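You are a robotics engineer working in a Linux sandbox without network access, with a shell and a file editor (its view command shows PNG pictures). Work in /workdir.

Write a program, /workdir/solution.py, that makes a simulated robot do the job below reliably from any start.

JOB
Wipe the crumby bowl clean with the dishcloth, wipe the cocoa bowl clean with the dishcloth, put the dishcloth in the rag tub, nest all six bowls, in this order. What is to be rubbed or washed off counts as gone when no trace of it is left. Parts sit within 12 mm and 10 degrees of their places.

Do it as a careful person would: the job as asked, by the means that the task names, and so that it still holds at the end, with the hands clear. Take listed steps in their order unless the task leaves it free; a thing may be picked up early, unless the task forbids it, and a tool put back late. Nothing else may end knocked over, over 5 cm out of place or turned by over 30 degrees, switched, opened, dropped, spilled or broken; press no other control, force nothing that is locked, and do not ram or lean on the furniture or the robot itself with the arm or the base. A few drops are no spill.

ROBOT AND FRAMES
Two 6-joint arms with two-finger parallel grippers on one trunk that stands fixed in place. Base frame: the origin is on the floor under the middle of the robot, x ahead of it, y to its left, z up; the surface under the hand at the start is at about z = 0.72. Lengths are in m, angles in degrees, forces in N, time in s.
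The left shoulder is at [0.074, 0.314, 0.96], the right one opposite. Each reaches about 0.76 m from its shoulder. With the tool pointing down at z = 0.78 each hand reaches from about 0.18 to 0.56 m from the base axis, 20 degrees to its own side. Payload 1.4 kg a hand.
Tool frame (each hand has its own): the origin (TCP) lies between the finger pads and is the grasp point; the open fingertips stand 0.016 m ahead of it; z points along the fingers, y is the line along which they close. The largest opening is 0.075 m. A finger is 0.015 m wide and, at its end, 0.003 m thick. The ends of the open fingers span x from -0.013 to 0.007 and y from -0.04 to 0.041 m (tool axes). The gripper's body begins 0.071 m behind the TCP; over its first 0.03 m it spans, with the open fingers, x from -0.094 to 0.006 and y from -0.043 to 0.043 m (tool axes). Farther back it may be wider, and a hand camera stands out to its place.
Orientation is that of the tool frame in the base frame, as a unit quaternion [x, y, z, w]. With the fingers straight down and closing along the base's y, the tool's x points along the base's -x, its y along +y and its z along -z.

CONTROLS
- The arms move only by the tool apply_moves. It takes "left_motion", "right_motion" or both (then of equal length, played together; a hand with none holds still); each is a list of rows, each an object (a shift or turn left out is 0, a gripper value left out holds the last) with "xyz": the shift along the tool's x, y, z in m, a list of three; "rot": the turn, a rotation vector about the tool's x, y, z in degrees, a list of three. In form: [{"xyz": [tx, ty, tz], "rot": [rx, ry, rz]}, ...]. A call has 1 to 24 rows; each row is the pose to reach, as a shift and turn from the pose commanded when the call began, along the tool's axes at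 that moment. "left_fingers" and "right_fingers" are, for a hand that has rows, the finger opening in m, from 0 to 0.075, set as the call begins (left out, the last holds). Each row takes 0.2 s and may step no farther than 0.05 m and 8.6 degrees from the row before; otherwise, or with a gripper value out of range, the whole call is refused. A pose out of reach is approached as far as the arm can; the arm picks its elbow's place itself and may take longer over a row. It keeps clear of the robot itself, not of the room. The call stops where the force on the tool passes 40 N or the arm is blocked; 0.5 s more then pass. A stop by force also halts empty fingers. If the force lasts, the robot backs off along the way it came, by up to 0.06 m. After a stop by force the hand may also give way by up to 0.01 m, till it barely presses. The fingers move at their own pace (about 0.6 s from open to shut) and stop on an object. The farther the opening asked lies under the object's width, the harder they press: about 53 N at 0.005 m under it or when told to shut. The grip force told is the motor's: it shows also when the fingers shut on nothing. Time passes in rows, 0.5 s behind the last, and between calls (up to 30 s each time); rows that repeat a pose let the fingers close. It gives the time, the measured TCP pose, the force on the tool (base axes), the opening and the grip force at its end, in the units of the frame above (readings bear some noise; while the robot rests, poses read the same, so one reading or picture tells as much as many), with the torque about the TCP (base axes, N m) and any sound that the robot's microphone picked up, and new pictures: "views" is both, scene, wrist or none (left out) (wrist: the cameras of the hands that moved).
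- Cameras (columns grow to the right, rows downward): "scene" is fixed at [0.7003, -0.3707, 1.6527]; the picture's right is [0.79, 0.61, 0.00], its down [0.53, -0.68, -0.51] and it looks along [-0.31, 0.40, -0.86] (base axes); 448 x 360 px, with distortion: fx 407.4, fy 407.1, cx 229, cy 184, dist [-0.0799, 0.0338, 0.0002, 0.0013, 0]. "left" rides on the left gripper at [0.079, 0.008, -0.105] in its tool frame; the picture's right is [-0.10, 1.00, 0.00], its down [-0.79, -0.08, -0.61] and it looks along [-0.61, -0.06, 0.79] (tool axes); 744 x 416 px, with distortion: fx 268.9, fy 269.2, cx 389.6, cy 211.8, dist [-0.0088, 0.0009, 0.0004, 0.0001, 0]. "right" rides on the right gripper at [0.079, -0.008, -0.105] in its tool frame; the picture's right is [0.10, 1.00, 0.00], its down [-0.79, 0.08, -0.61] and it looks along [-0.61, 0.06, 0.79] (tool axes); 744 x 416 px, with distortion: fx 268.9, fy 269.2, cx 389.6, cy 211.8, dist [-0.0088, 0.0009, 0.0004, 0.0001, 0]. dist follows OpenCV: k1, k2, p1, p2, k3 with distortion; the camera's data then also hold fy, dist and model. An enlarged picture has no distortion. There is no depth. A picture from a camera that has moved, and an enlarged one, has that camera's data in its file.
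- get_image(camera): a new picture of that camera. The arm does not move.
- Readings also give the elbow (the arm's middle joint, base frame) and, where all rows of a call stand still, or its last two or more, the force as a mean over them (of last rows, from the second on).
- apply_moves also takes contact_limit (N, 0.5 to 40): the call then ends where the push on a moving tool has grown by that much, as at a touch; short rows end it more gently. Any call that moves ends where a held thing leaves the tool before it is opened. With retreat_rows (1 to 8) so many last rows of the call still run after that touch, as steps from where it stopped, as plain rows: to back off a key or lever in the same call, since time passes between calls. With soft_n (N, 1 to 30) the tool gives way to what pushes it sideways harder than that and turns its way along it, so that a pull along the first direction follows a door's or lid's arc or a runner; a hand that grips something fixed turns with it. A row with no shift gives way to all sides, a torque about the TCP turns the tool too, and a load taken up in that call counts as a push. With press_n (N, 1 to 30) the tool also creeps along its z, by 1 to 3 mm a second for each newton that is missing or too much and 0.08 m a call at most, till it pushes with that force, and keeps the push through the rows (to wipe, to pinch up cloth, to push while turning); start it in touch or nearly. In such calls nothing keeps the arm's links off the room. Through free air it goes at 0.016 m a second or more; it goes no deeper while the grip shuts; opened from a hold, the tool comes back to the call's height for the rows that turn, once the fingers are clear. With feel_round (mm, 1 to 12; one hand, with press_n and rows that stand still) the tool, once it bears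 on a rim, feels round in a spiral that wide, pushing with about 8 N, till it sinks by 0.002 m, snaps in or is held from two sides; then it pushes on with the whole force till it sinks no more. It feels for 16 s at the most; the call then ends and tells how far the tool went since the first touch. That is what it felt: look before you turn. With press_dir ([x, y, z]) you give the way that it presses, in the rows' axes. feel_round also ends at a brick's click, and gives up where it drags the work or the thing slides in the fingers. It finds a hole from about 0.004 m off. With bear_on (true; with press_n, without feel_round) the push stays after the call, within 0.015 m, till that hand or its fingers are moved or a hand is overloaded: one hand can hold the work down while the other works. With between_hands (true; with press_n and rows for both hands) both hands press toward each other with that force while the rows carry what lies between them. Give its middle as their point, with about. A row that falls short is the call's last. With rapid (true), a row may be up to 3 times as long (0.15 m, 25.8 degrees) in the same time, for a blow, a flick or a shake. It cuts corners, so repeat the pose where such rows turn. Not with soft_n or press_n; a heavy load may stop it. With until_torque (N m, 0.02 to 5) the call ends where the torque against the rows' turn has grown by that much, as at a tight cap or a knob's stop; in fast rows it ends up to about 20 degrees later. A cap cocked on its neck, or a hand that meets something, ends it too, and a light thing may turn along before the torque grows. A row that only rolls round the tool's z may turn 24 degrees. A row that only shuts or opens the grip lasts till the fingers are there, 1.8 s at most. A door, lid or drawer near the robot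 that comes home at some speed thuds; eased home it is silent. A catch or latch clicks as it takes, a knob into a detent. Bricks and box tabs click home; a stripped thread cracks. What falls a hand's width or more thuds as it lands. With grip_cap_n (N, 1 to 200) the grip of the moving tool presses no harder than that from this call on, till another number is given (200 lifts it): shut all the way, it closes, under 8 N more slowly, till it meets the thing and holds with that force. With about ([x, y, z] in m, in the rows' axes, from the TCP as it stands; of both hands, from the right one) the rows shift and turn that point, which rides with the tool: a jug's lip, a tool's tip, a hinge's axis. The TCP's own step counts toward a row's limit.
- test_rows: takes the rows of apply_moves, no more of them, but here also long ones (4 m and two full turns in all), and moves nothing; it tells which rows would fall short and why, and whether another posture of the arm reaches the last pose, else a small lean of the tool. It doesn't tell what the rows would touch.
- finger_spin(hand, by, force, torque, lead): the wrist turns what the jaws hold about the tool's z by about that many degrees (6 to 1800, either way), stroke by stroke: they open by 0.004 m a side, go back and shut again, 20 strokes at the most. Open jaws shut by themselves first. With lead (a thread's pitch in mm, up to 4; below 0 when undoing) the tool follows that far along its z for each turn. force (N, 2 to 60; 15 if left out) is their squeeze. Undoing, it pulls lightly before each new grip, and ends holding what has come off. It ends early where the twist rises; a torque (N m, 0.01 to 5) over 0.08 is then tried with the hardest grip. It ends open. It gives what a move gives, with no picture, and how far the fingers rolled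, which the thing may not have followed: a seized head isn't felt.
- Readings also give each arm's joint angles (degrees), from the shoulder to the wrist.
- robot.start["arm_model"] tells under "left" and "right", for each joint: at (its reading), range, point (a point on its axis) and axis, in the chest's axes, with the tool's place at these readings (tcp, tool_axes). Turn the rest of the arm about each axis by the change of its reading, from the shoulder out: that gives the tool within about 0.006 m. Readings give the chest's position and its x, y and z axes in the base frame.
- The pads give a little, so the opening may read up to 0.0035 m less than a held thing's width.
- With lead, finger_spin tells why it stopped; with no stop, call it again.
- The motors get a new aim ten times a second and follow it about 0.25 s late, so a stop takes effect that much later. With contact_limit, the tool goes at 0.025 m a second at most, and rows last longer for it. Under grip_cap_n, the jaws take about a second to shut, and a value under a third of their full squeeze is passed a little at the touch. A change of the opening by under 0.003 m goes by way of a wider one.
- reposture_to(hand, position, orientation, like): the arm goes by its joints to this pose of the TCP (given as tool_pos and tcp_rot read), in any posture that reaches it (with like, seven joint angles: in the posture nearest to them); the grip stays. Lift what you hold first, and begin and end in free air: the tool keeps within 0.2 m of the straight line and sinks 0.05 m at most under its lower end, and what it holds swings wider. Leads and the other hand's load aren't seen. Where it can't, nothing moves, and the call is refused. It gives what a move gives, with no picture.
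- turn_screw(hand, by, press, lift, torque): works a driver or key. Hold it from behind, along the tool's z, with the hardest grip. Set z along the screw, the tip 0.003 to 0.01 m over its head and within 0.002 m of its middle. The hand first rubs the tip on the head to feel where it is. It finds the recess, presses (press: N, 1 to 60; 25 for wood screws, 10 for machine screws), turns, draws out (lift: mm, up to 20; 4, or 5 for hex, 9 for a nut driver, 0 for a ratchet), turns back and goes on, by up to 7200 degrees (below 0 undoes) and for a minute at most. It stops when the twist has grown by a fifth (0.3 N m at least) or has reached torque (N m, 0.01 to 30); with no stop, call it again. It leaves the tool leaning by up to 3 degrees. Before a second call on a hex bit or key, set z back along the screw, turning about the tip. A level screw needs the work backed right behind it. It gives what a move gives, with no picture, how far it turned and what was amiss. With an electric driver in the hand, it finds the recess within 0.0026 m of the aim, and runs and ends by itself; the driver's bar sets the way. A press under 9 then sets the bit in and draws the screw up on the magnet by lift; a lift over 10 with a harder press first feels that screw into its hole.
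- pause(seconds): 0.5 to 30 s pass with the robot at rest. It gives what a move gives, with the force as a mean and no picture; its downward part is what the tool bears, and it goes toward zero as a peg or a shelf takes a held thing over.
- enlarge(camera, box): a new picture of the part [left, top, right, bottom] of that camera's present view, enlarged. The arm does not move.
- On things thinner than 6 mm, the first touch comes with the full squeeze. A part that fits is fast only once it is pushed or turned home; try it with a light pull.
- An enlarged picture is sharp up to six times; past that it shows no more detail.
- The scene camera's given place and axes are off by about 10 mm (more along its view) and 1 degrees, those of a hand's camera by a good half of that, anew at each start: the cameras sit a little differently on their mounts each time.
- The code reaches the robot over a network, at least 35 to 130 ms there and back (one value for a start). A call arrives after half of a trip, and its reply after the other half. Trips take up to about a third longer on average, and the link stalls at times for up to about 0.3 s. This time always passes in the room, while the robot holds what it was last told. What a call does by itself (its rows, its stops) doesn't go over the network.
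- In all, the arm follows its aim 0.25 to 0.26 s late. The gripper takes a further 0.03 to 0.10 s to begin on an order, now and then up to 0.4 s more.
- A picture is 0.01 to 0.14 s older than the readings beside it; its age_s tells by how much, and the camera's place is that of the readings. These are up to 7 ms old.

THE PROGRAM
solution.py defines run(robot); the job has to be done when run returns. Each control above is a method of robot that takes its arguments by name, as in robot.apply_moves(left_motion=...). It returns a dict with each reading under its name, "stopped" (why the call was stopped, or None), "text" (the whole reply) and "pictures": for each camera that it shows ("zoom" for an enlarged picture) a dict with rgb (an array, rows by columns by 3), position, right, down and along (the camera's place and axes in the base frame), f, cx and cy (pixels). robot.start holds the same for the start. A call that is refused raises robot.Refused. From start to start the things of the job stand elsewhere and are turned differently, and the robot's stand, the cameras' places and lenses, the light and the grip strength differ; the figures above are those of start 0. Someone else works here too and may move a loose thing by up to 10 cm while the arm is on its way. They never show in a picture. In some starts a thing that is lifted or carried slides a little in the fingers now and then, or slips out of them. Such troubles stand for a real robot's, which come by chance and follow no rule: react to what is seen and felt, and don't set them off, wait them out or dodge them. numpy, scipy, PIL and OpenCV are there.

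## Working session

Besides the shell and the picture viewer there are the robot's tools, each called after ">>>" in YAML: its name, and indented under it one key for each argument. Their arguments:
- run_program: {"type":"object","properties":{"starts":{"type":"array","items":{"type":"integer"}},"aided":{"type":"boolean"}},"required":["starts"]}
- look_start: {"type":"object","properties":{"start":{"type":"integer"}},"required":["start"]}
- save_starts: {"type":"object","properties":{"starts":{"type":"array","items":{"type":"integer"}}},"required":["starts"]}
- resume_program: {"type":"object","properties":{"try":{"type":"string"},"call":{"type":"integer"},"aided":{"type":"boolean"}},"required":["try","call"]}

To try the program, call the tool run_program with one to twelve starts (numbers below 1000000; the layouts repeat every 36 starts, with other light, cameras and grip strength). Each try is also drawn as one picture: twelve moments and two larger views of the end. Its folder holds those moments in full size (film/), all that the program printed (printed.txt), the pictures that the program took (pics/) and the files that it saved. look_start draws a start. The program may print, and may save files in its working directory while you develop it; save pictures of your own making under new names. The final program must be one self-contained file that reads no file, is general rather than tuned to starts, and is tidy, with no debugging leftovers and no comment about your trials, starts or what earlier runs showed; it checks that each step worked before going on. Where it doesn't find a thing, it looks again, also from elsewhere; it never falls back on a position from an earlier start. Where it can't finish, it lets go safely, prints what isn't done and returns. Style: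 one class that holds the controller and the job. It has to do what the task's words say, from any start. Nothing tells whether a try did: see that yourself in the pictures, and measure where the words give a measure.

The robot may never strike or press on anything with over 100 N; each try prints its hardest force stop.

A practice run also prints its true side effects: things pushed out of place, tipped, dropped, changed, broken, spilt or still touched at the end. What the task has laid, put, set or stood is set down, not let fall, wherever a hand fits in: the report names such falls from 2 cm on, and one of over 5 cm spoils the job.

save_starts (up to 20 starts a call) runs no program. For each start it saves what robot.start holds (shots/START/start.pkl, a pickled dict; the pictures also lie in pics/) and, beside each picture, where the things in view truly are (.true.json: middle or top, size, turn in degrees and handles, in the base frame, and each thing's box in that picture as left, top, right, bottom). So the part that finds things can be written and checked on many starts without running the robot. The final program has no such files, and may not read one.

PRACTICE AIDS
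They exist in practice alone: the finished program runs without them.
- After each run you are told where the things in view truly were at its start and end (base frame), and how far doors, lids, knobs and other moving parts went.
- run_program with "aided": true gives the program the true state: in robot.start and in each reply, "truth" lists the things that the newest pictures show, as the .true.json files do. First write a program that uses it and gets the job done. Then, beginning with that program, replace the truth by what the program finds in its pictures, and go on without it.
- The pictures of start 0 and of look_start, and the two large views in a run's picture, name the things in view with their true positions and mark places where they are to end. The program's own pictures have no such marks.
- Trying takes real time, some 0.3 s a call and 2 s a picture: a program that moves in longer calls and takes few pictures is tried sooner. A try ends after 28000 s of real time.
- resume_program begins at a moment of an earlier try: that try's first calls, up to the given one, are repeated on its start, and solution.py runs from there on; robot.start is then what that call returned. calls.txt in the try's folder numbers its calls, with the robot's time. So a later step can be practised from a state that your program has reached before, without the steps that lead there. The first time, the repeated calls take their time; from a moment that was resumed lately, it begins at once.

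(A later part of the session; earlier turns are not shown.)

View /workdir/runs/013_start15/film.png

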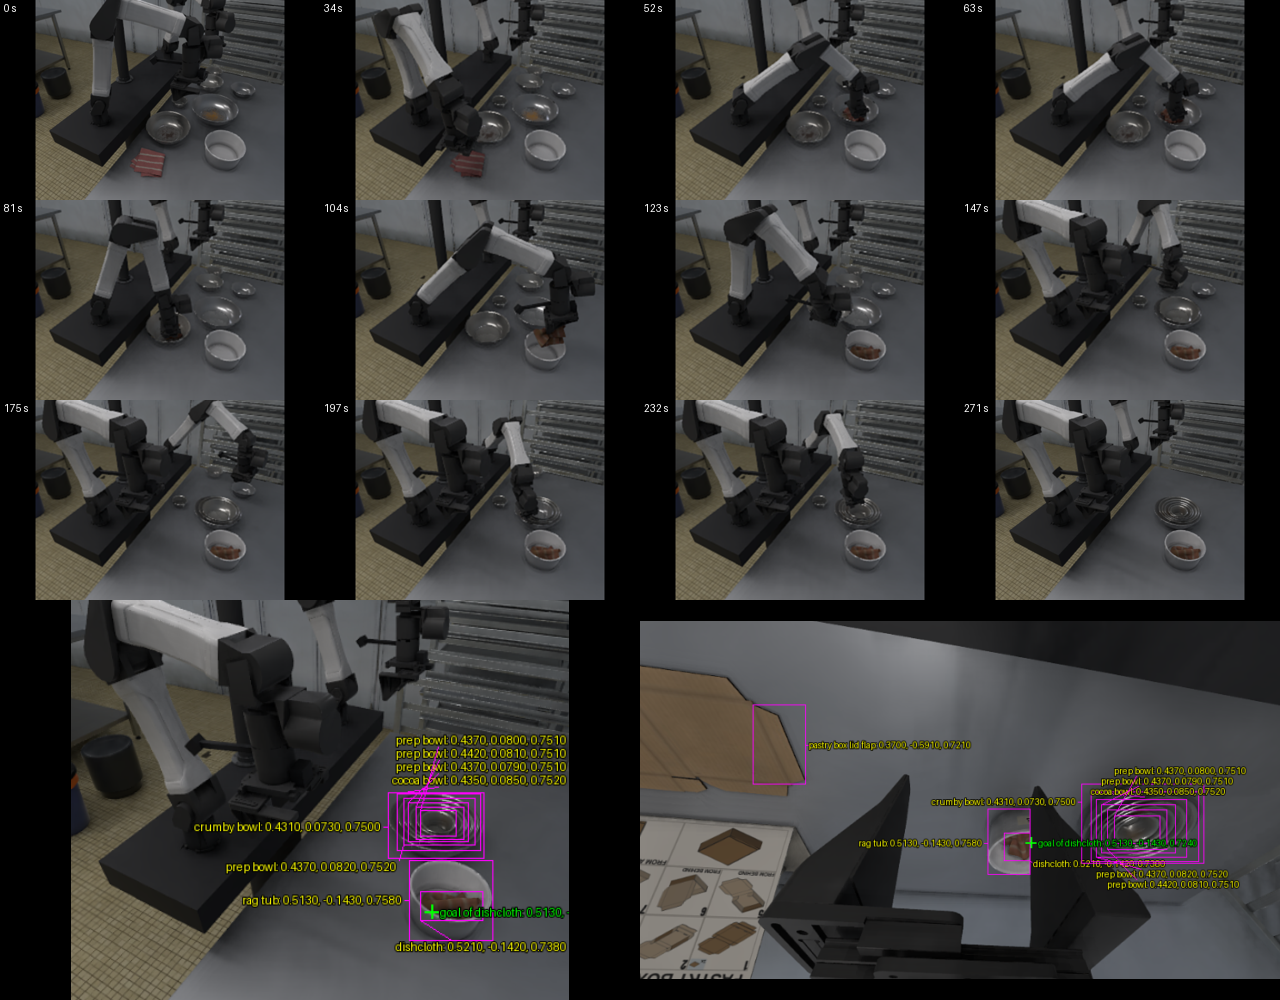

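```bash
cd /workdir && wc -l src/*.py && cat src/1_geo.py
```

```text
  186 src/1_geo.py
  344 src/2_vis.py
 1005 src/3_job.py
 1535 total
"""Wipes two soiled bowls with the dishcloth, puts the cloth in the rag tub and nests six bowls.

Things are found with the hand cameras: a vessel by its rolled rim, the cloth by its colour.
A pose is a pair (position, rotation matrix) in the base frame.
"""
from types import SimpleNamespace

import cv2
import numpy as np
from scipy.spatial.transform import Rotation

UP = np.array([0.0, 0.0, 1.0])
TABLE = 0.72

CRUMBY, COCOA, TUB, CLOTH = "crumby bowl", "cocoa bowl", "rag tub", "dishcloth"
LARGE, MEDIUM, SMALL, TINY = (f"{size} prep bowl" for size in ("large", "medium", "small", "tiny"))
BOWLS = (CRUMBY, COCOA, LARGE, MEDIUM, SMALL, TINY)
VESSELS = BOWLS + (TUB,)
RADIUS = dict(zip(VESSELS + (CLOTH,), (0.1105, 0.0955, 0.0815, 0.0675, 0.0545, 0.0415, 0.074, 0.07)))
HEIGHT = dict(zip(VESSELS + (CLOTH,), (0.059, 0.054, 0.050, 0.046, 0.041, 0.036, 0.075, 0.015)))
FLARE = dict(zip(BOWLS, np.radians((30, 29, 29, 25, 21, 19))))  # the wall's lean under the rim
BITE = dict(zip(BOWLS, (0.032, 0.027, 0.026, 0.024, 0.021, 0.018)))  # fingertips below the rim
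FLOOR_SHARE = 0.53  # a bowl's flat floor against its rim
SHEET = 0.002  # thickness of a bowl's floor
BEAD = 0.002  # radius of the roll at a rim
GLOSSY = 0.48  # log contrast inside a vessel that parts the steel bowls from the matt tub

SHOULDER = {"left": np.array([0.06, 0.3, 0.96]), "right": np.array([0.06, -0.3, 0.96])}
OTHER = {"left": "right", "right": "left"}
SHOULDER_OFFSET, UPPER_ARM, FOREARM, ELBOW_BEND = 0.02, 0.264, 0.2522, 0.2405
WRIST_LINK, HAND_LENGTH, HAND_OFFSET, FINGERTIP = 0.074, 0.1663, 0.044, 0.016
PAD_MIDDLE = -0.006  # along the tool's x
JOINT_LOW = np.radians([-100, -70, 14, -88, -88, -118])
JOINT_HIGH = np.radians([100, 118, 165, 88, 88, 118])
JOINT_LAG = np.radians([0.2, 0.85, 0.55, 0.55, 0.6, 0.45])  # friction holds a joint this far back
PLATFORM_FRONT, PLATFORM_BOTTOM, PLATFORM_TOP = 0.17, 0.82, 0.895


# ---------------------------------------------------------------- geometry

def turn(vector):
    return cv2.Rodrigues(np.asarray(vector, float))[0]


def turn_vector(matrix):
    return Rotation.from_matrix(matrix).as_rotvec()


def unit(vector):
    return vector / (np.linalg.norm(vector, axis=-1, keepdims=True) + 1e-12)


def level(vector):
    return np.array([vector[0], vector[1], 0.0])


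def apart(a, b):
    return float(np.hypot(a[0] - b[0], a[1] - b[1]))


def heading(angle):
    return np.array([np.cos(angle), np.sin(angle), 0.0])


def ring(count):
    angle = np.linspace(0, 2 * np.pi, count, endpoint=False)
    return np.column_stack([np.cos(angle), np.sin(angle), np.zeros(count)])


def righting(normal):
    """The smallest turn that points this direction straight up, as a rotation vector."""
    return unit(np.cross(normal, UP)) * np.arccos(np.clip(normal[2], -1, 1))


def rim_height(name):
    return TABLE + HEIGHT[name] - BEAD


def pointing_down(yaw=0.0, lean=0.0, outward=(1.0, 0.0, 0.0)):
    """Fingers down, turned by yaw, then swung by lean so that they point more outward."""
    return turn(np.cross(outward, UP) * lean) @ turn(UP * yaw) @ np.diag([-1.0, 1.0, -1.0])


def rim_grip(name, centre, azimuth, side, lean):
    """Pose with one finger inside and one outside the wall of a level bowl with this rim centre."""
    out = heading(azimuth)
    along = -(np.cos(lean) * UP + np.sin(lean) * out)
    closing = side * (np.cos(lean) * out - np.sin(lean) * UP)
    rotation = np.column_stack([np.cross(closing, along), closing, along])
    top = centre + out * (RADIUS[name] - 1.5 * BEAD) + UP * BEAD
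    return top + rotation @ [-PAD_MIDDLE, 0.0, BITE[name] - FINGERTIP], rotation


def held_bowl(name, grasp):
    """Rim centre and axes of a held bowl in the tool frame.

    The grasp is the rim's point between the fingers, the wall's flare (signed by its side) and the pitch.
    """
    axes = turn([0.0, grasp[4], 0.0]) @ turn([grasp[3], 0.0, 0.0]) @ np.diag([-1.0, 1.0, -1.0])
    return grasp[:3] + np.sign(grasp[3]) * (RADIUS[name] - BEAD) * axes[:, 1], axes


def shifted(pose, shift):
    return pose[0] + shift, pose[1]


def backed(pose, distance):
    return shifted(pose, -distance * pose[1][:, 2])


def line(start, end, step=0.04, turn_step=0.12):
    """Evenly spaced poses after start, up to end."""
    spin = turn_vector(start[1].T @ end[1])
    count = int(max(np.linalg.norm(end[0] - start[0]) / step, np.linalg.norm(spin) / turn_step)) + 1
    return [(start[0] + (end[0] - start[0]) * t, start[1] @ turn(spin * t)) for t in np.arange(1, count + 1) / count]


def posture(hand, pose):
    """Joint angles for a pose, the arm's length to spare, and the two wrist points."""
    position, rotation = pose
    along = rotation[:, 2]
    wrist = position - HAND_LENGTH * along - HAND_OFFSET * rotation[:, 0]
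    reach = wrist - SHOULDER[hand]
    azimuth = np.arctan2(reach[1], reach[0])
    out, side = heading(azimuth), heading(azimuth + np.pi / 2)
    pitch = np.arctan2(-along[2], along @ out)
    link = WRIST_LINK * (np.cos(pitch) * out - np.sin(pitch) * UP)
    ahead, above = (reach - link) @ out - SHOULDER_OFFSET, (reach - link)[2]
    spare = UPPER_ARM + FOREARM - np.hypot(ahead, above)
    span = UPPER_ARM + FOREARM - min(max(spare, 1e-6), 0.48)
    shoulder = (np.pi / 2 - np.arctan2(above, ahead)
                - np.arccos((UPPER_ARM ** 2 + span ** 2 - FOREARM ** 2) / (2 * UPPER_ARM * span)))
    elbow = ELBOW_BEND + np.arccos((span ** 2 - UPPER_ARM ** 2 - FOREARM ** 2) / (2 * UPPER_ARM * FOREARM))
    unrolled = -np.sin(pitch) * out - np.cos(pitch) * UP
    angles = np.array([azimuth, shoulder, elbow, pitch - shoulder - elbow + np.pi / 2,
                       np.arcsin(np.clip(along @ side, -1, 1)),
                       np.arctan2(-unrolled @ rotation[:, 1], unrolled @ rotation[:, 0])])
    return SimpleNamespace(angles=angles, spare=spare, wrist=wrist, knuckle=wrist - link,
                           motor=wrist - 0.05 * unrolled)


def pose_of(hand, angles):
    azimuth, shoulder, elbow, bend, swing, roll = angles
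    out, side = heading(azimuth), heading(azimuth + np.pi / 2)
    forearm, pitch = shoulder + elbow - ELBOW_BEND, shoulder + elbow + bend - np.pi / 2
    link = np.cos(pitch) * out - np.sin(pitch) * UP
    wrist = (SHOULDER[hand] + SHOULDER_OFFSET * out + WRIST_LINK * link
             + UPPER_ARM * (np.sin(shoulder) * out + np.cos(shoulder) * UP)
             + FOREARM * (np.sin(forearm) * out + np.cos(forearm) * UP))
    along = np.cos(swing) * link + np.sin(swing) * side
    across = turn(along * roll) @ (-np.sin(pitch) * out - np.cos(pitch) * UP)
    return (wrist + HAND_LENGTH * along + HAND_OFFSET * across,
            np.column_stack([across, np.cross(along, across), along]))


def freedom(hand, pose):
    """Degrees left to the nearest joint stop; the arm's full stretch counts 1 degree to 2 mm."""
    arm = posture(hand, pose)
    stops = np.minimum(arm.angles - JOINT_LOW, JOINT_HIGH - arm.angles)
    stops[2] = JOINT_HIGH[2] - arm.angles[2]
    return min(np.degrees(stops.min()), arm.spare * 500)


def sweep(hand, start, end):
    """Like line, but the hand turns the way its joints allow, and keeps within their reach."""
    first, last = posture(hand, start).angles, posture(hand, end).angles
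    fine = [(start[0] + (end[0] - start[0]) * t, pose_of(hand, first + (last - first) * t)[1])
            for t in np.linspace(0, 1, 9)]
    spin = sum(np.linalg.norm(turn_vector(a[1].T @ b[1])) for a, b in zip(fine, fine[1:]))
    count = int(max(np.linalg.norm(end[0] - start[0]) / 0.04, spin / 0.125)) + 1
    return [(start[0] + (end[0] - start[0]) * t, pose_of(hand, first + (last - first) * t)[1])
            for t in np.arange(1, count + 1) / count]


def hand_balls(hand, pose, opening):
    """Balls (centres and radii) that stand in for the fingers, the camera and the wrist."""
    local = [[x, side * (opening / 2 + thickness), FINGERTIP - 0.078 * share, 0.0]
             for share, thickness in ((0.2, 0.006), (0.4, 0.01), (0.6, 0.018), (0.8, 0.025), (1.0, 0.033))
             for side in (-1, 1) for x in (0.007 - 0.011 * share, -0.013 - 0.05 * share)]
    local += [[x, y, -0.072, 0.0] for x in (0.006, -0.044, -0.094) for y in (-0.045, 0.0, 0.045)]
    local = np.array(local + [[0.085, 0.0, -0.107, 0.018], [0.04, 0.0, -0.115, 0.012]])
    arm = posture(hand, pose)
    return (np.vstack([pose[0] + local[:, :3] @ pose[1].T, arm.wrist, arm.knuckle, arm.motor]),
            np.r_[local[:, 3], 0.05, 0.05, 0.04])
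```

```bash
cd /workdir && cat src/2_vis.py
```

```text
# ---------------------------------------------------------------- pictures

def make_view(picture):
    """A picture with its camera, its edges (double-angle form, length 0 to 1) and its sharp slopes."""
    view = SimpleNamespace(
        rgb=picture["rgb"], eye=np.array(picture["position"], float),
        axes=np.array([picture["right"], picture["down"], picture["along"]], float),
        f=np.array([picture["f"], picture.get("fy", picture["f"])]),
        centre=np.array([picture["cx"], picture["cy"]]),
        dist=np.array(picture.get("dist", np.zeros(5)), float))
    view.clear = np.zeros(view.rgb.shape[:2], np.uint8)
    view.clear[2:-2, 2:-2] = 1
    view.grey = np.log(view.rgb.astype(np.float32).mean(axis=2) + 15)
    fine = cv2.GaussianBlur(view.grey, (0, 0), 0.8) - cv2.GaussianBlur(view.grey, (0, 0), 3.0)
    gx, gy = cv2.Scharr(fine, -1, 1, 0) / 32, cv2.Scharr(fine, -1, 0, 1) / 32
    power = gx * gx + gy * gy
    local = cv2.GaussianBlur(power, (0, 0), 3.0)
    floor = max(0.006, 2.2 * float(np.sqrt(np.percentile(power, 30))))
    view.edges = np.dstack([gx * gx - gy * gy, 2 * gx * gy]) / (power + 0.6 * local + floor ** 2)[..., None]
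    colour = np.log(view.rgb.astype(np.float32) + 12)
    shades = np.dstack([colour.mean(axis=2), 2.5 * (colour[..., 2] - colour[..., 0])])
    sharp = cv2.GaussianBlur(shades, (0, 0), 0.8) - cv2.GaussianBlur(shades, (0, 0), 2.2)
    view.slopes = np.dstack([cv2.Scharr(sharp, -1, 1, 0), cv2.Scharr(sharp, -1, 0, 1)]) / 32
    return view


def project(view, points):
    local = (points - view.eye) @ view.axes.T
    depth = np.maximum(local[..., 2], 1e-3)
    x, y = np.clip(local[..., 0] / depth, -2, 2), np.clip(local[..., 1] / depth, -2, 2)
    k1, k2, p1, p2, _ = view.dist
    r2 = x * x + y * y
    gain = 1 + r2 * (k1 + r2 * k2)
    return view.centre + view.f * np.stack([x * gain + 2 * p1 * x * y + p2 * (r2 + 2 * x * x),
                                            y * gain + 2 * p2 * x * y + p1 * (r2 + 2 * y * y)], -1)


def rays(view, pixels):
    matrix = np.array([[view.f[0], 0, view.centre[0]], [0, view.f[1], view.centre[1]], [0, 0, 1]])
    flat = cv2.undistortPoints(np.asarray(pixels, float).reshape(-1, 1, 2), matrix, view.dist)[:, 0]
    return unit(np.column_stack([flat, np.ones(len(flat))]) @ view.axes)


def sample(image, pixels):
    grid = pixels.reshape(-1, pixels.shape[-2], 2).astype(np.float32)
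    parts = [cv2.remap(image, grid[i:i + 30000], None, cv2.INTER_LINEAR) for i in range(0, len(grid), 30000)]
    return np.concatenate(parts).reshape(pixels.shape[:-1] + image.shape[2:])


def on_plane(view, pixels, height):
    levelling = turn([*view.error[1:], 0.0])
    eye, direction = view.pivot + levelling @ (view.eye - view.pivot), rays(view, pixels) @ levelling.T
    return eye + direction * ((height + view.error[0] - eye[2]) / np.minimum(direction[:, 2], -0.05))[:, None]


def hide(view, points, margin=0):
    """Takes the outline of these points out of the part of the picture that is searched."""
    hull = cv2.convexHull(project(view, points).astype(np.int32))
    cv2.fillConvexPoly(view.clear, hull, 0)
    if margin:
        cv2.polylines(view.clear, [hull], True, 0, 2 * margin)


def hide_gripper(view, pose, opening):
    half = opening / 2
    finger = np.array([[0.008, half - 0.002, 0.017], [0.008, half + 0.006, 0.017], [-0.015, half - 0.002, 0.016],
                       [-0.004, half + 0.030, -0.045], [-0.004, half + 0.034, -0.066],
                       [-0.06, half - 0.002, -0.06], [-0.06, half + 0.032, -0.066]])
    body = np.array([[x, y, -0.06] for x in (-0.006, -0.2) for y in (-0.06, 0.06)])
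    for part in (finger, finger * [1, -1, 1], body):
        hide(view, pose[0] + part @ pose[1].T)


def find_tip(grey, near):
    """Pixel of the dark fingertip that points up near the expected pixel."""
    u, v = np.round(near).astype(int)
    patch = cv2.GaussianBlur(grey[v - 35:v + 55, u - 55:u + 55], (0, 0), 0.8)
    dark, light = np.percentile(patch[55:], 12), np.percentile(patch[:45], 60)
    mask = (patch < dark + 0.42 * (light - dark)).astype(np.uint8)
    labels = cv2.connectedComponents(cv2.morphologyEx(mask, cv2.MORPH_OPEN, np.ones((3, 3))))[1]
    bottom = labels[-1][labels[-1] > 0]
    if not len(bottom):
        return None
    rows, columns = np.nonzero(labels == np.bincount(bottom).argmax())
    top = rows <= rows.min() + 2
    if rows.min() == 0 or np.ptp(columns[top]) > 10:
        return None
    return np.array([u - 55 + columns[top].mean(), v - 35 + rows.min()])


def outline(view, points):
    """Pixels of closed curves and their outward normals in the picture."""
    pixels = project(view, points)
    along = unit(np.roll(pixels, -1, -2) - np.roll(pixels, 1, -2))
    return pixels, np.stack([-along[..., 1], along[..., 0]], -1)


def agreement(edges, pixels, normals):
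    field = sample(edges, pixels)
    nx, ny = normals[..., 0], normals[..., 1]
    return field[..., 0] * (nx * nx - ny * ny) + 2 * field[..., 1] * nx * ny


def tilted(points, tilt, pivot):
    """Points of a level world in the frame of the readings, which is tilted about pivot."""
    return (points - pivot) @ turn([tilt[0], tilt[1], 0.0]) + pivot


def rim_points(rims, count):
    """Middle lines of rims, which are rows of offset (x, y, z) and radius."""
    return rims[:, None, :3] + (rims[:, None, 3:] - BEAD) * ring(count)


def lone_rim(name):
    return np.array([[0.0, 0.0, 0.0, RADIUS[name]]])


def rim_frame(view, points):
    """Pixels, normals and pixels to the millimetre along rims, each as one flat list."""
    pixels, normals = outline(view, points)
    across = unit(np.cross(np.roll(points, -1, -2) - np.roll(points, 1, -2), points - view.eye))
    scale = np.abs(((project(view, points + 0.001 * across) - pixels) * normals).sum(-1)).clip(0.5, 10)
    return pixels.reshape(-1, 1, 2), normals.reshape(-1, 1, 2), scale.reshape(-1, 1)


def band_match(view, pixels, normals, scale):
    """How much each place across a line, in quarter millimetres, looks like the middle of a rim.

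    A rim is a light band with a sharp outer edge. Three points along the line give one row.
    """
    places = pixels + (np.arange(-64, 65) / 4 * scale)[..., None] * normals
    seen = (sample(view.clear, places) > 0).reshape(-1, 3, 129).all(axis=1)
    slopes = sample(view.slopes, places)
    slopes = slopes[..., :2] * normals[..., :1] + slopes[..., 2:] * normals[..., 1:]
    slopes = (slopes.reshape(-1, 3, 129, 2).mean(axis=1) * seen[..., None]).astype(np.float32)
    power = (slopes ** 2).sum(axis=-1)
    norm = power + 6 * cv2.blur(power, (49, 3)) + 0.004 ** 2
    light, blue = slopes[..., 0] / np.sqrt(norm), slopes[..., 1] / np.sqrt(norm)
    match = (np.roll(power / norm + 0.35 * blue, -8, 1) - 0.3 * np.roll(cv2.blur(light, (5, 1)), -7, 1)
             + 0.4 * np.roll(cv2.blur(light, (13, 1)), 7, 1))
    usual = (match * seen).sum(axis=1, keepdims=True) / (seen.sum(axis=1, keepdims=True) + 1)
    return np.where(np.roll(seen, -8, 1), match - usual, 0).astype(np.float32), seen[:, 56:73].all(axis=1)


def refine(view, shape, start, prior, spread, reach):
    """Fits the five values from which shape makes rims, by trials that narrow down from within reach of start."""
    state, chance = np.array(start, float), np.random.default_rng(0)
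    for span in (1000 * reach, 2.0):
        pixels, normals, scale = rim_frame(view, shape(state))
        match, seen = band_match(view, pixels, normals, scale)
        effect = np.hstack([((project(view, shape(state + 1e-4 * axis)).reshape(-1, 1, 2) - pixels) * normals).sum(2)
                            for axis in np.eye(5)]) / (1e-4 * scale)
        effect = effect[1::3]
        firmness = effect[seen].T @ effect[seen] / max(seen.sum(), 1) + np.diag((0.5 * span / spread) ** 2)
        stride = np.linalg.cholesky(np.linalg.inv(firmness)).T
        best, width = np.zeros((1, 5)), span / 4
        for blur, keep in ((0.25 * span, 30), (0.15 * span, 12), (0.1 * span, 6)):
            steps = chance.normal(size=(len(best), 2400 // len(best), 5)) @ stride
            trials = np.vstack([best, (best[:, None] + width * steps).reshape(-1, 5)])
            columns = np.rint(4 * trials @ effect.T).clip(-52, 52).astype(np.int32) + 64
            soft = cv2.GaussianBlur(match, (0, 0), 2.8 * blur, sigmaY=0.01)
            merit = soft.take(columns + 129 * np.arange(len(soft), dtype=np.int32)).mean(axis=1)
            order = np.argsort(0.003 * (((state + trials - prior) / spread) ** 2).sum(axis=1) - merit)
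            best, fitness, width = trials[order[:keep]], merit[order[0]], 0.35 * blur
        state = state + best[0]
    pixels, normals, scale = (part[1::3] for part in rim_frame(view, shape(state)))
    band = pixels + (np.linspace(-2.6, 2.6, 9) * scale)[..., None] * normals
    strength = np.linalg.norm(sample(view.edges, band), axis=-1)
    aligned = (agreement(view.edges, band, normals) / (strength + 1e-6)).clip(0) ** 8
    support = np.clip((strength * (1.3 * aligned - 0.3)).mean(axis=1) / 0.25, -1, 1) @ seen
    score = (0.5 * support + 0.8 * len(seen) * fitness) / max(seen.sum(), 0.3 * len(seen))
    return SimpleNamespace(state=state, rim=shape(state)[0, ::3], seen=seen.mean(), score=score)


def fit_rims(view, rims, start, prior, spread, pivot, reach):
    """Fits the centre and tilt of a set of rims.

    The tilt is about pivot (the hand's own error), or without one about the centre.
    """
    circles = rim_points(rims, 300 if len(rims) < 3 else 150)
    fit = refine(view, lambda values: tilted(values[:3] + circles, values[3:], values[:3] if pivot is None else pivot),
                 start, prior, spread, reach)
    fit.centre, fit.tilt = fit.state[:3], fit.state[3:]
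    fit.score -= 0.02 * (((fit.state - prior) / spread)[2:] ** 2).sum()
    return fit


def softened(view, pixels):
    return cv2.GaussianBlur(view.edges * view.clear[..., None], (0, 0), max(0.8, pixels))


def rough_match(view, edges, rims):
    """How well each set of rims, given as points, lies on edges."""
    pixels, normals = outline(view, rims)
    seen = sample(view.clear, pixels) > 0
    return ((agreement(edges, pixels, normals) * seen).sum(axis=(-1, -2))
            / np.maximum(seen.sum(axis=(-1, -2)), 0.55 * rims.shape[-2] * rims.shape[-3]))


def peaks(scores, count):
    """Indices of the highest local peaks of a table of scores."""
    places = np.argwhere(scores >= cv2.dilate(scores, np.ones((3, 3))))
    return sorted(map(tuple, places), key=lambda at: -scores[at])[:count]


def find_rims(view, rims, near, span, doubt=(0.007, 0.045), error=None, loose=False, count=5):
    """Fits, best first, of a set of rims within span of a guessed centre.

    error is the rise and tilt to expect, doubt that of the two; loose rims may be tilted by themselves.
    """
    error = view.error if error is None else error
    near, tilt = near + UP * error[0], error[1:]
    distance, radius = np.linalg.norm(near - view.eye), rims[0, 3]
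    step = float(np.clip(distance * 0.016, 0.0025, 0.0055))
    axis = np.arange(-int(span / step), int(span / step) + 1) * step
    flat = near + np.stack(np.meshgrid(axis, axis, [0.0], indexing="ij"), -1)[:, :, 0]
    scale_doubt = (doubt[0] + doubt[1] * apart(near, view.pivot)) / max(view.eye[2] - near[2], 0.05)
    layers = int(np.clip(round(1.5 * scale_doubt * radius / step), 0, 3))
    depths = np.arange(-layers, layers + 1)[:, None] * step / radius
    centres = flat[:, :, None] + depths * (flat - view.eye)[:, :, None]
    edges, circles = softened(view, 0.55 * step * view.f[0] / distance), rim_points(rims, 36 if len(rims) < 3 else 20)
    scores = np.full(centres.shape[:3], -1.0, np.float32)
    framed = (np.abs(project(view, flat) - view.centre) < 1.15 * view.centre).all(axis=-1) | (span < 0.05)
    for index in np.flatnonzero(framed.any(axis=1)):
        row = centres[index, framed[index]][..., None, None, :]
        guesses = tilted(row + circles, tilt, row if loose else view.pivot)
        scores[index, framed[index]] = rough_match(view, edges, guesses)
    spread = np.array([0.2, 0.2, doubt[0], doubt[1], doubt[1]])
    fits = [fit_rims(view, rims, np.r_[centres[at][scores[at].argmax()], tilt], np.r_[flat[at], tilt], spread,
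                     None if loose else view.pivot, 0.009) for at in peaks(scores.max(axis=2), count)]
    return sorted(fits, key=lambda fit: -fit.score)


def find_held(view, pose, name, grasp, looseness):
    """Fits the grasp, as held_bowl takes it, of a rim that runs between the fingers."""
    circle = rim_points(lone_rim(name), 300)

    def shape(values, stride=1):
        centre, axes = held_bowl(name, values)
        return pose[0] + (centre + circle[:, ::stride] @ axes.T) @ pose[1].T

    spread = np.array([0.002, 0.0007, 0.003, 0.05, 0.05]) * [1, 1, min(looseness, 2), looseness, looseness]
    angles = np.linspace(-2, 2, 1 + 2 * int(4 * looseness)) * spread[3]
    guesses = grasp + np.array([[[[0, 0, slide, flare, pitch] for slide in np.linspace(-2, 2, 7) * spread[2]]
                                 for pitch in angles] for flare in angles])
    rims = np.array([shape(guess, 10) for guess in guesses.reshape(-1, 5)])
    scores = rough_match(view, softened(view, 2.5), rims).reshape(guesses.shape[:3]).astype(np.float32)
    return max((refine(view, shape, guesses[at][scores[at].argmax()], grasp, spread, 0.006)
                for at in peaks(scores.max(axis=2), 3)), key=lambda fit: fit.score)


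def gloss(view, fit):
    """How far the glints inside a rim outshine its duller parts: under GLOSSY for the tub, over it for steel."""
    middle = fit.rim.mean(axis=0)
    pixels = np.array([project(view, middle + (fit.rim - middle) * share) for share in np.arange(0.1, 0.85, 0.05)])
    seen = (sample(view.clear, pixels) > 0) & (sample(cv2.dilate(cloth_mask(view), np.ones((13, 13))), pixels) == 0)
    return np.ptp(np.percentile(sample(view.grey, pixels)[seen], (20, 97))) if seen.mean() > 0.2 else GLOSSY


def mismatch(view, name, fit):
    """Marks down a fit whose surface is wrong for it; only the tub and two bowls are alike in size."""
    sense = {TUB: 1, LARGE: -1, MEDIUM: -1}.get(name, 0)
    return sense and float(np.clip(4 * sense * (gloss(view, fit) - GLOSSY), 0, 0.4))


def find_vessels(view, names):
    """The vessels that a wide view shows, as fits by name; a floor inside a rim is not taken for one."""
    fits = []
    for name in names:
        for fit in find_rims(view, lone_rim(name), level(view.eye + 0.15 * view.axes[2]) + UP * rim_height(name), 0.32):
            if fit.score > 0.45 and fit.seen > 0.45:
                fit.score -= mismatch(view, name, fit)
                fit.name, fit.outline = name, project(view, fit.rim).astype(np.float32)
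                fits += [fit] * bool(fit.score > 0.45)
    kept = []
    for fit in sorted(fits, key=lambda fit: -fit.score):
        if all(np.linalg.norm(fit.outline - other.outline, axis=1).mean() > 0.2 * np.ptp(fit.outline, axis=0).mean()
               for other in kept):
            kept.append(fit)
    found = {}
    for fit in kept:
        middle = tuple(map(float, fit.outline.mean(0)))
        if not any(cv2.pointPolygonTest(other.outline, middle, False) > 0
                   and cv2.contourArea(other.outline) > cv2.contourArea(fit.outline) for other in kept):
            found.setdefault(fit.name, fit)
    return found


def cloth_mask(view):
    """Patches that are as red as the clean cloth somewhere and no yellower than the soiled one."""
    colour = np.log(cv2.GaussianBlur(view.rgb, (0, 0), 1.0).astype(np.float32) + 6)
    red, yellow = colour[..., 0] - colour[..., 1], colour[..., 1] - colour[..., 2]
    red, yellow = red - np.median(red), np.maximum(yellow - np.median(yellow), 0)
    core, brown = (cv2.morphologyEx(mask.astype(np.uint8), cv2.MORPH_OPEN, np.ones((3, 3))) for mask in (
        (red - 0.7 * yellow > 0.2) & (colour[..., 0] > 3.5), red - 0.5 * yellow > 0.09))
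    brown = cv2.morphologyEx(brown, cv2.MORPH_CLOSE, cv2.getStructuringElement(cv2.MORPH_ELLIPSE, (13, 13)))
    patches = cv2.connectedComponents(brown)[1]
    return np.isin(patches, patches[core > 0]).astype(np.uint8)


def find_cloth(view):
    """The largest cloth-coloured patch, laid out on the table, or None."""
    patches = []
    for contour in cv2.findContours(cloth_mask(view), cv2.RETR_EXTERNAL, cv2.CHAIN_APPROX_NONE)[0]:
        if cv2.contourArea(contour) < 200:
            continue
        pixels = contour[:, 0].astype(float)
        edge = (on_plane(view, pixels, TABLE + 0.008)[:, :2] * 1000).astype(np.float32)
        moments = cv2.moments(edge)
        centre = np.array([moments["m10"], moments["m01"], 0.0]) / max(moments["m00"], 1.0) / 1000
        if 1500 < moments["m00"] < 55000 and apart(centre, view.eye) < 1.4 * (view.eye[2] - TABLE):
            whole = sample(cv2.erode(view.clear, np.ones((5, 5))), pixels[None]).mean()
            patches.append(SimpleNamespace(centre=centre, edge=edge, area=moments["m00"] * 1e-6, whole=whole,
                                           yaw=np.radians(cv2.minAreaRect(edge)[2])))
    return max(patches, key=lambda patch: patch.area, default=None)


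def specks(image):
    """How much each pixel is the middle of a small round hollow; lines and steps count for nothing."""
    depths = []
    for size in (2.0, 3.5):
        soft = cv2.GaussianBlur(image, (0, 0), size)
        xx, yy, xy, x, y = (cv2.Sobel(soft, -1, *order) for order in ((2, 0), (0, 2), (1, 1), (1, 0), (0, 1)))
        depths.append(size ** 2 * ((xx + yy) / 2 - 1.6 * np.hypot((xx - yy) / 2, xy)) - size * np.hypot(x, y) / 4)
    return np.max(depths, axis=0)


def find_traces(view, name, fit):
    """Specks on a bowl's floor as offsets from its middle, and which of the floor's points are hidden.

    Crumbs show by their yellow; cocoa is dark, and redder than the flecks of a reflection.
    """
    axis = np.arange(-0.7 * RADIUS[name], 0.7 * RADIUS[name], 0.0004)
    offsets = np.stack(np.meshgrid(axis, axis, [0.0]), -1)[:, :, 0]
    share = np.linalg.norm(offsets, axis=-1) / RADIUS[name]
    pixels = project(view, tilted(fit.centre - UP * (HEIGHT[name] - BEAD - SHEET) + offsets, fit.tilt, view.pivot))
    colour = np.log(sample(view.rgb.astype(np.float32), pixels) + 10)
    warmth = colour[..., 0] - colour[..., 2]
    covered = (cv2.GaussianBlur(warmth, (0, 0), 2) > np.percentile(warmth, 30) + 0.22).astype(np.uint8)
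    covered = cv2.morphologyEx(covered, cv2.MORPH_OPEN, np.ones((17, 17))) | (sample(view.clear, pixels) == 0)
    hidden = cv2.dilate(covered, np.ones((15, 15))) > 0
    dark, red = specks(colour.mean(axis=2)), specks(colour[..., 1:].mean(axis=2) - colour[..., 0])
    marked = specks(-warmth) > 0.03 if name == CRUMBY else dark > np.where(red > 0.009, 0.035, 0.075)
    return offsets[marked & ~hidden & (share < FLOOR_SHARE + 0.04)], hidden[share < FLOOR_SHARE]
```

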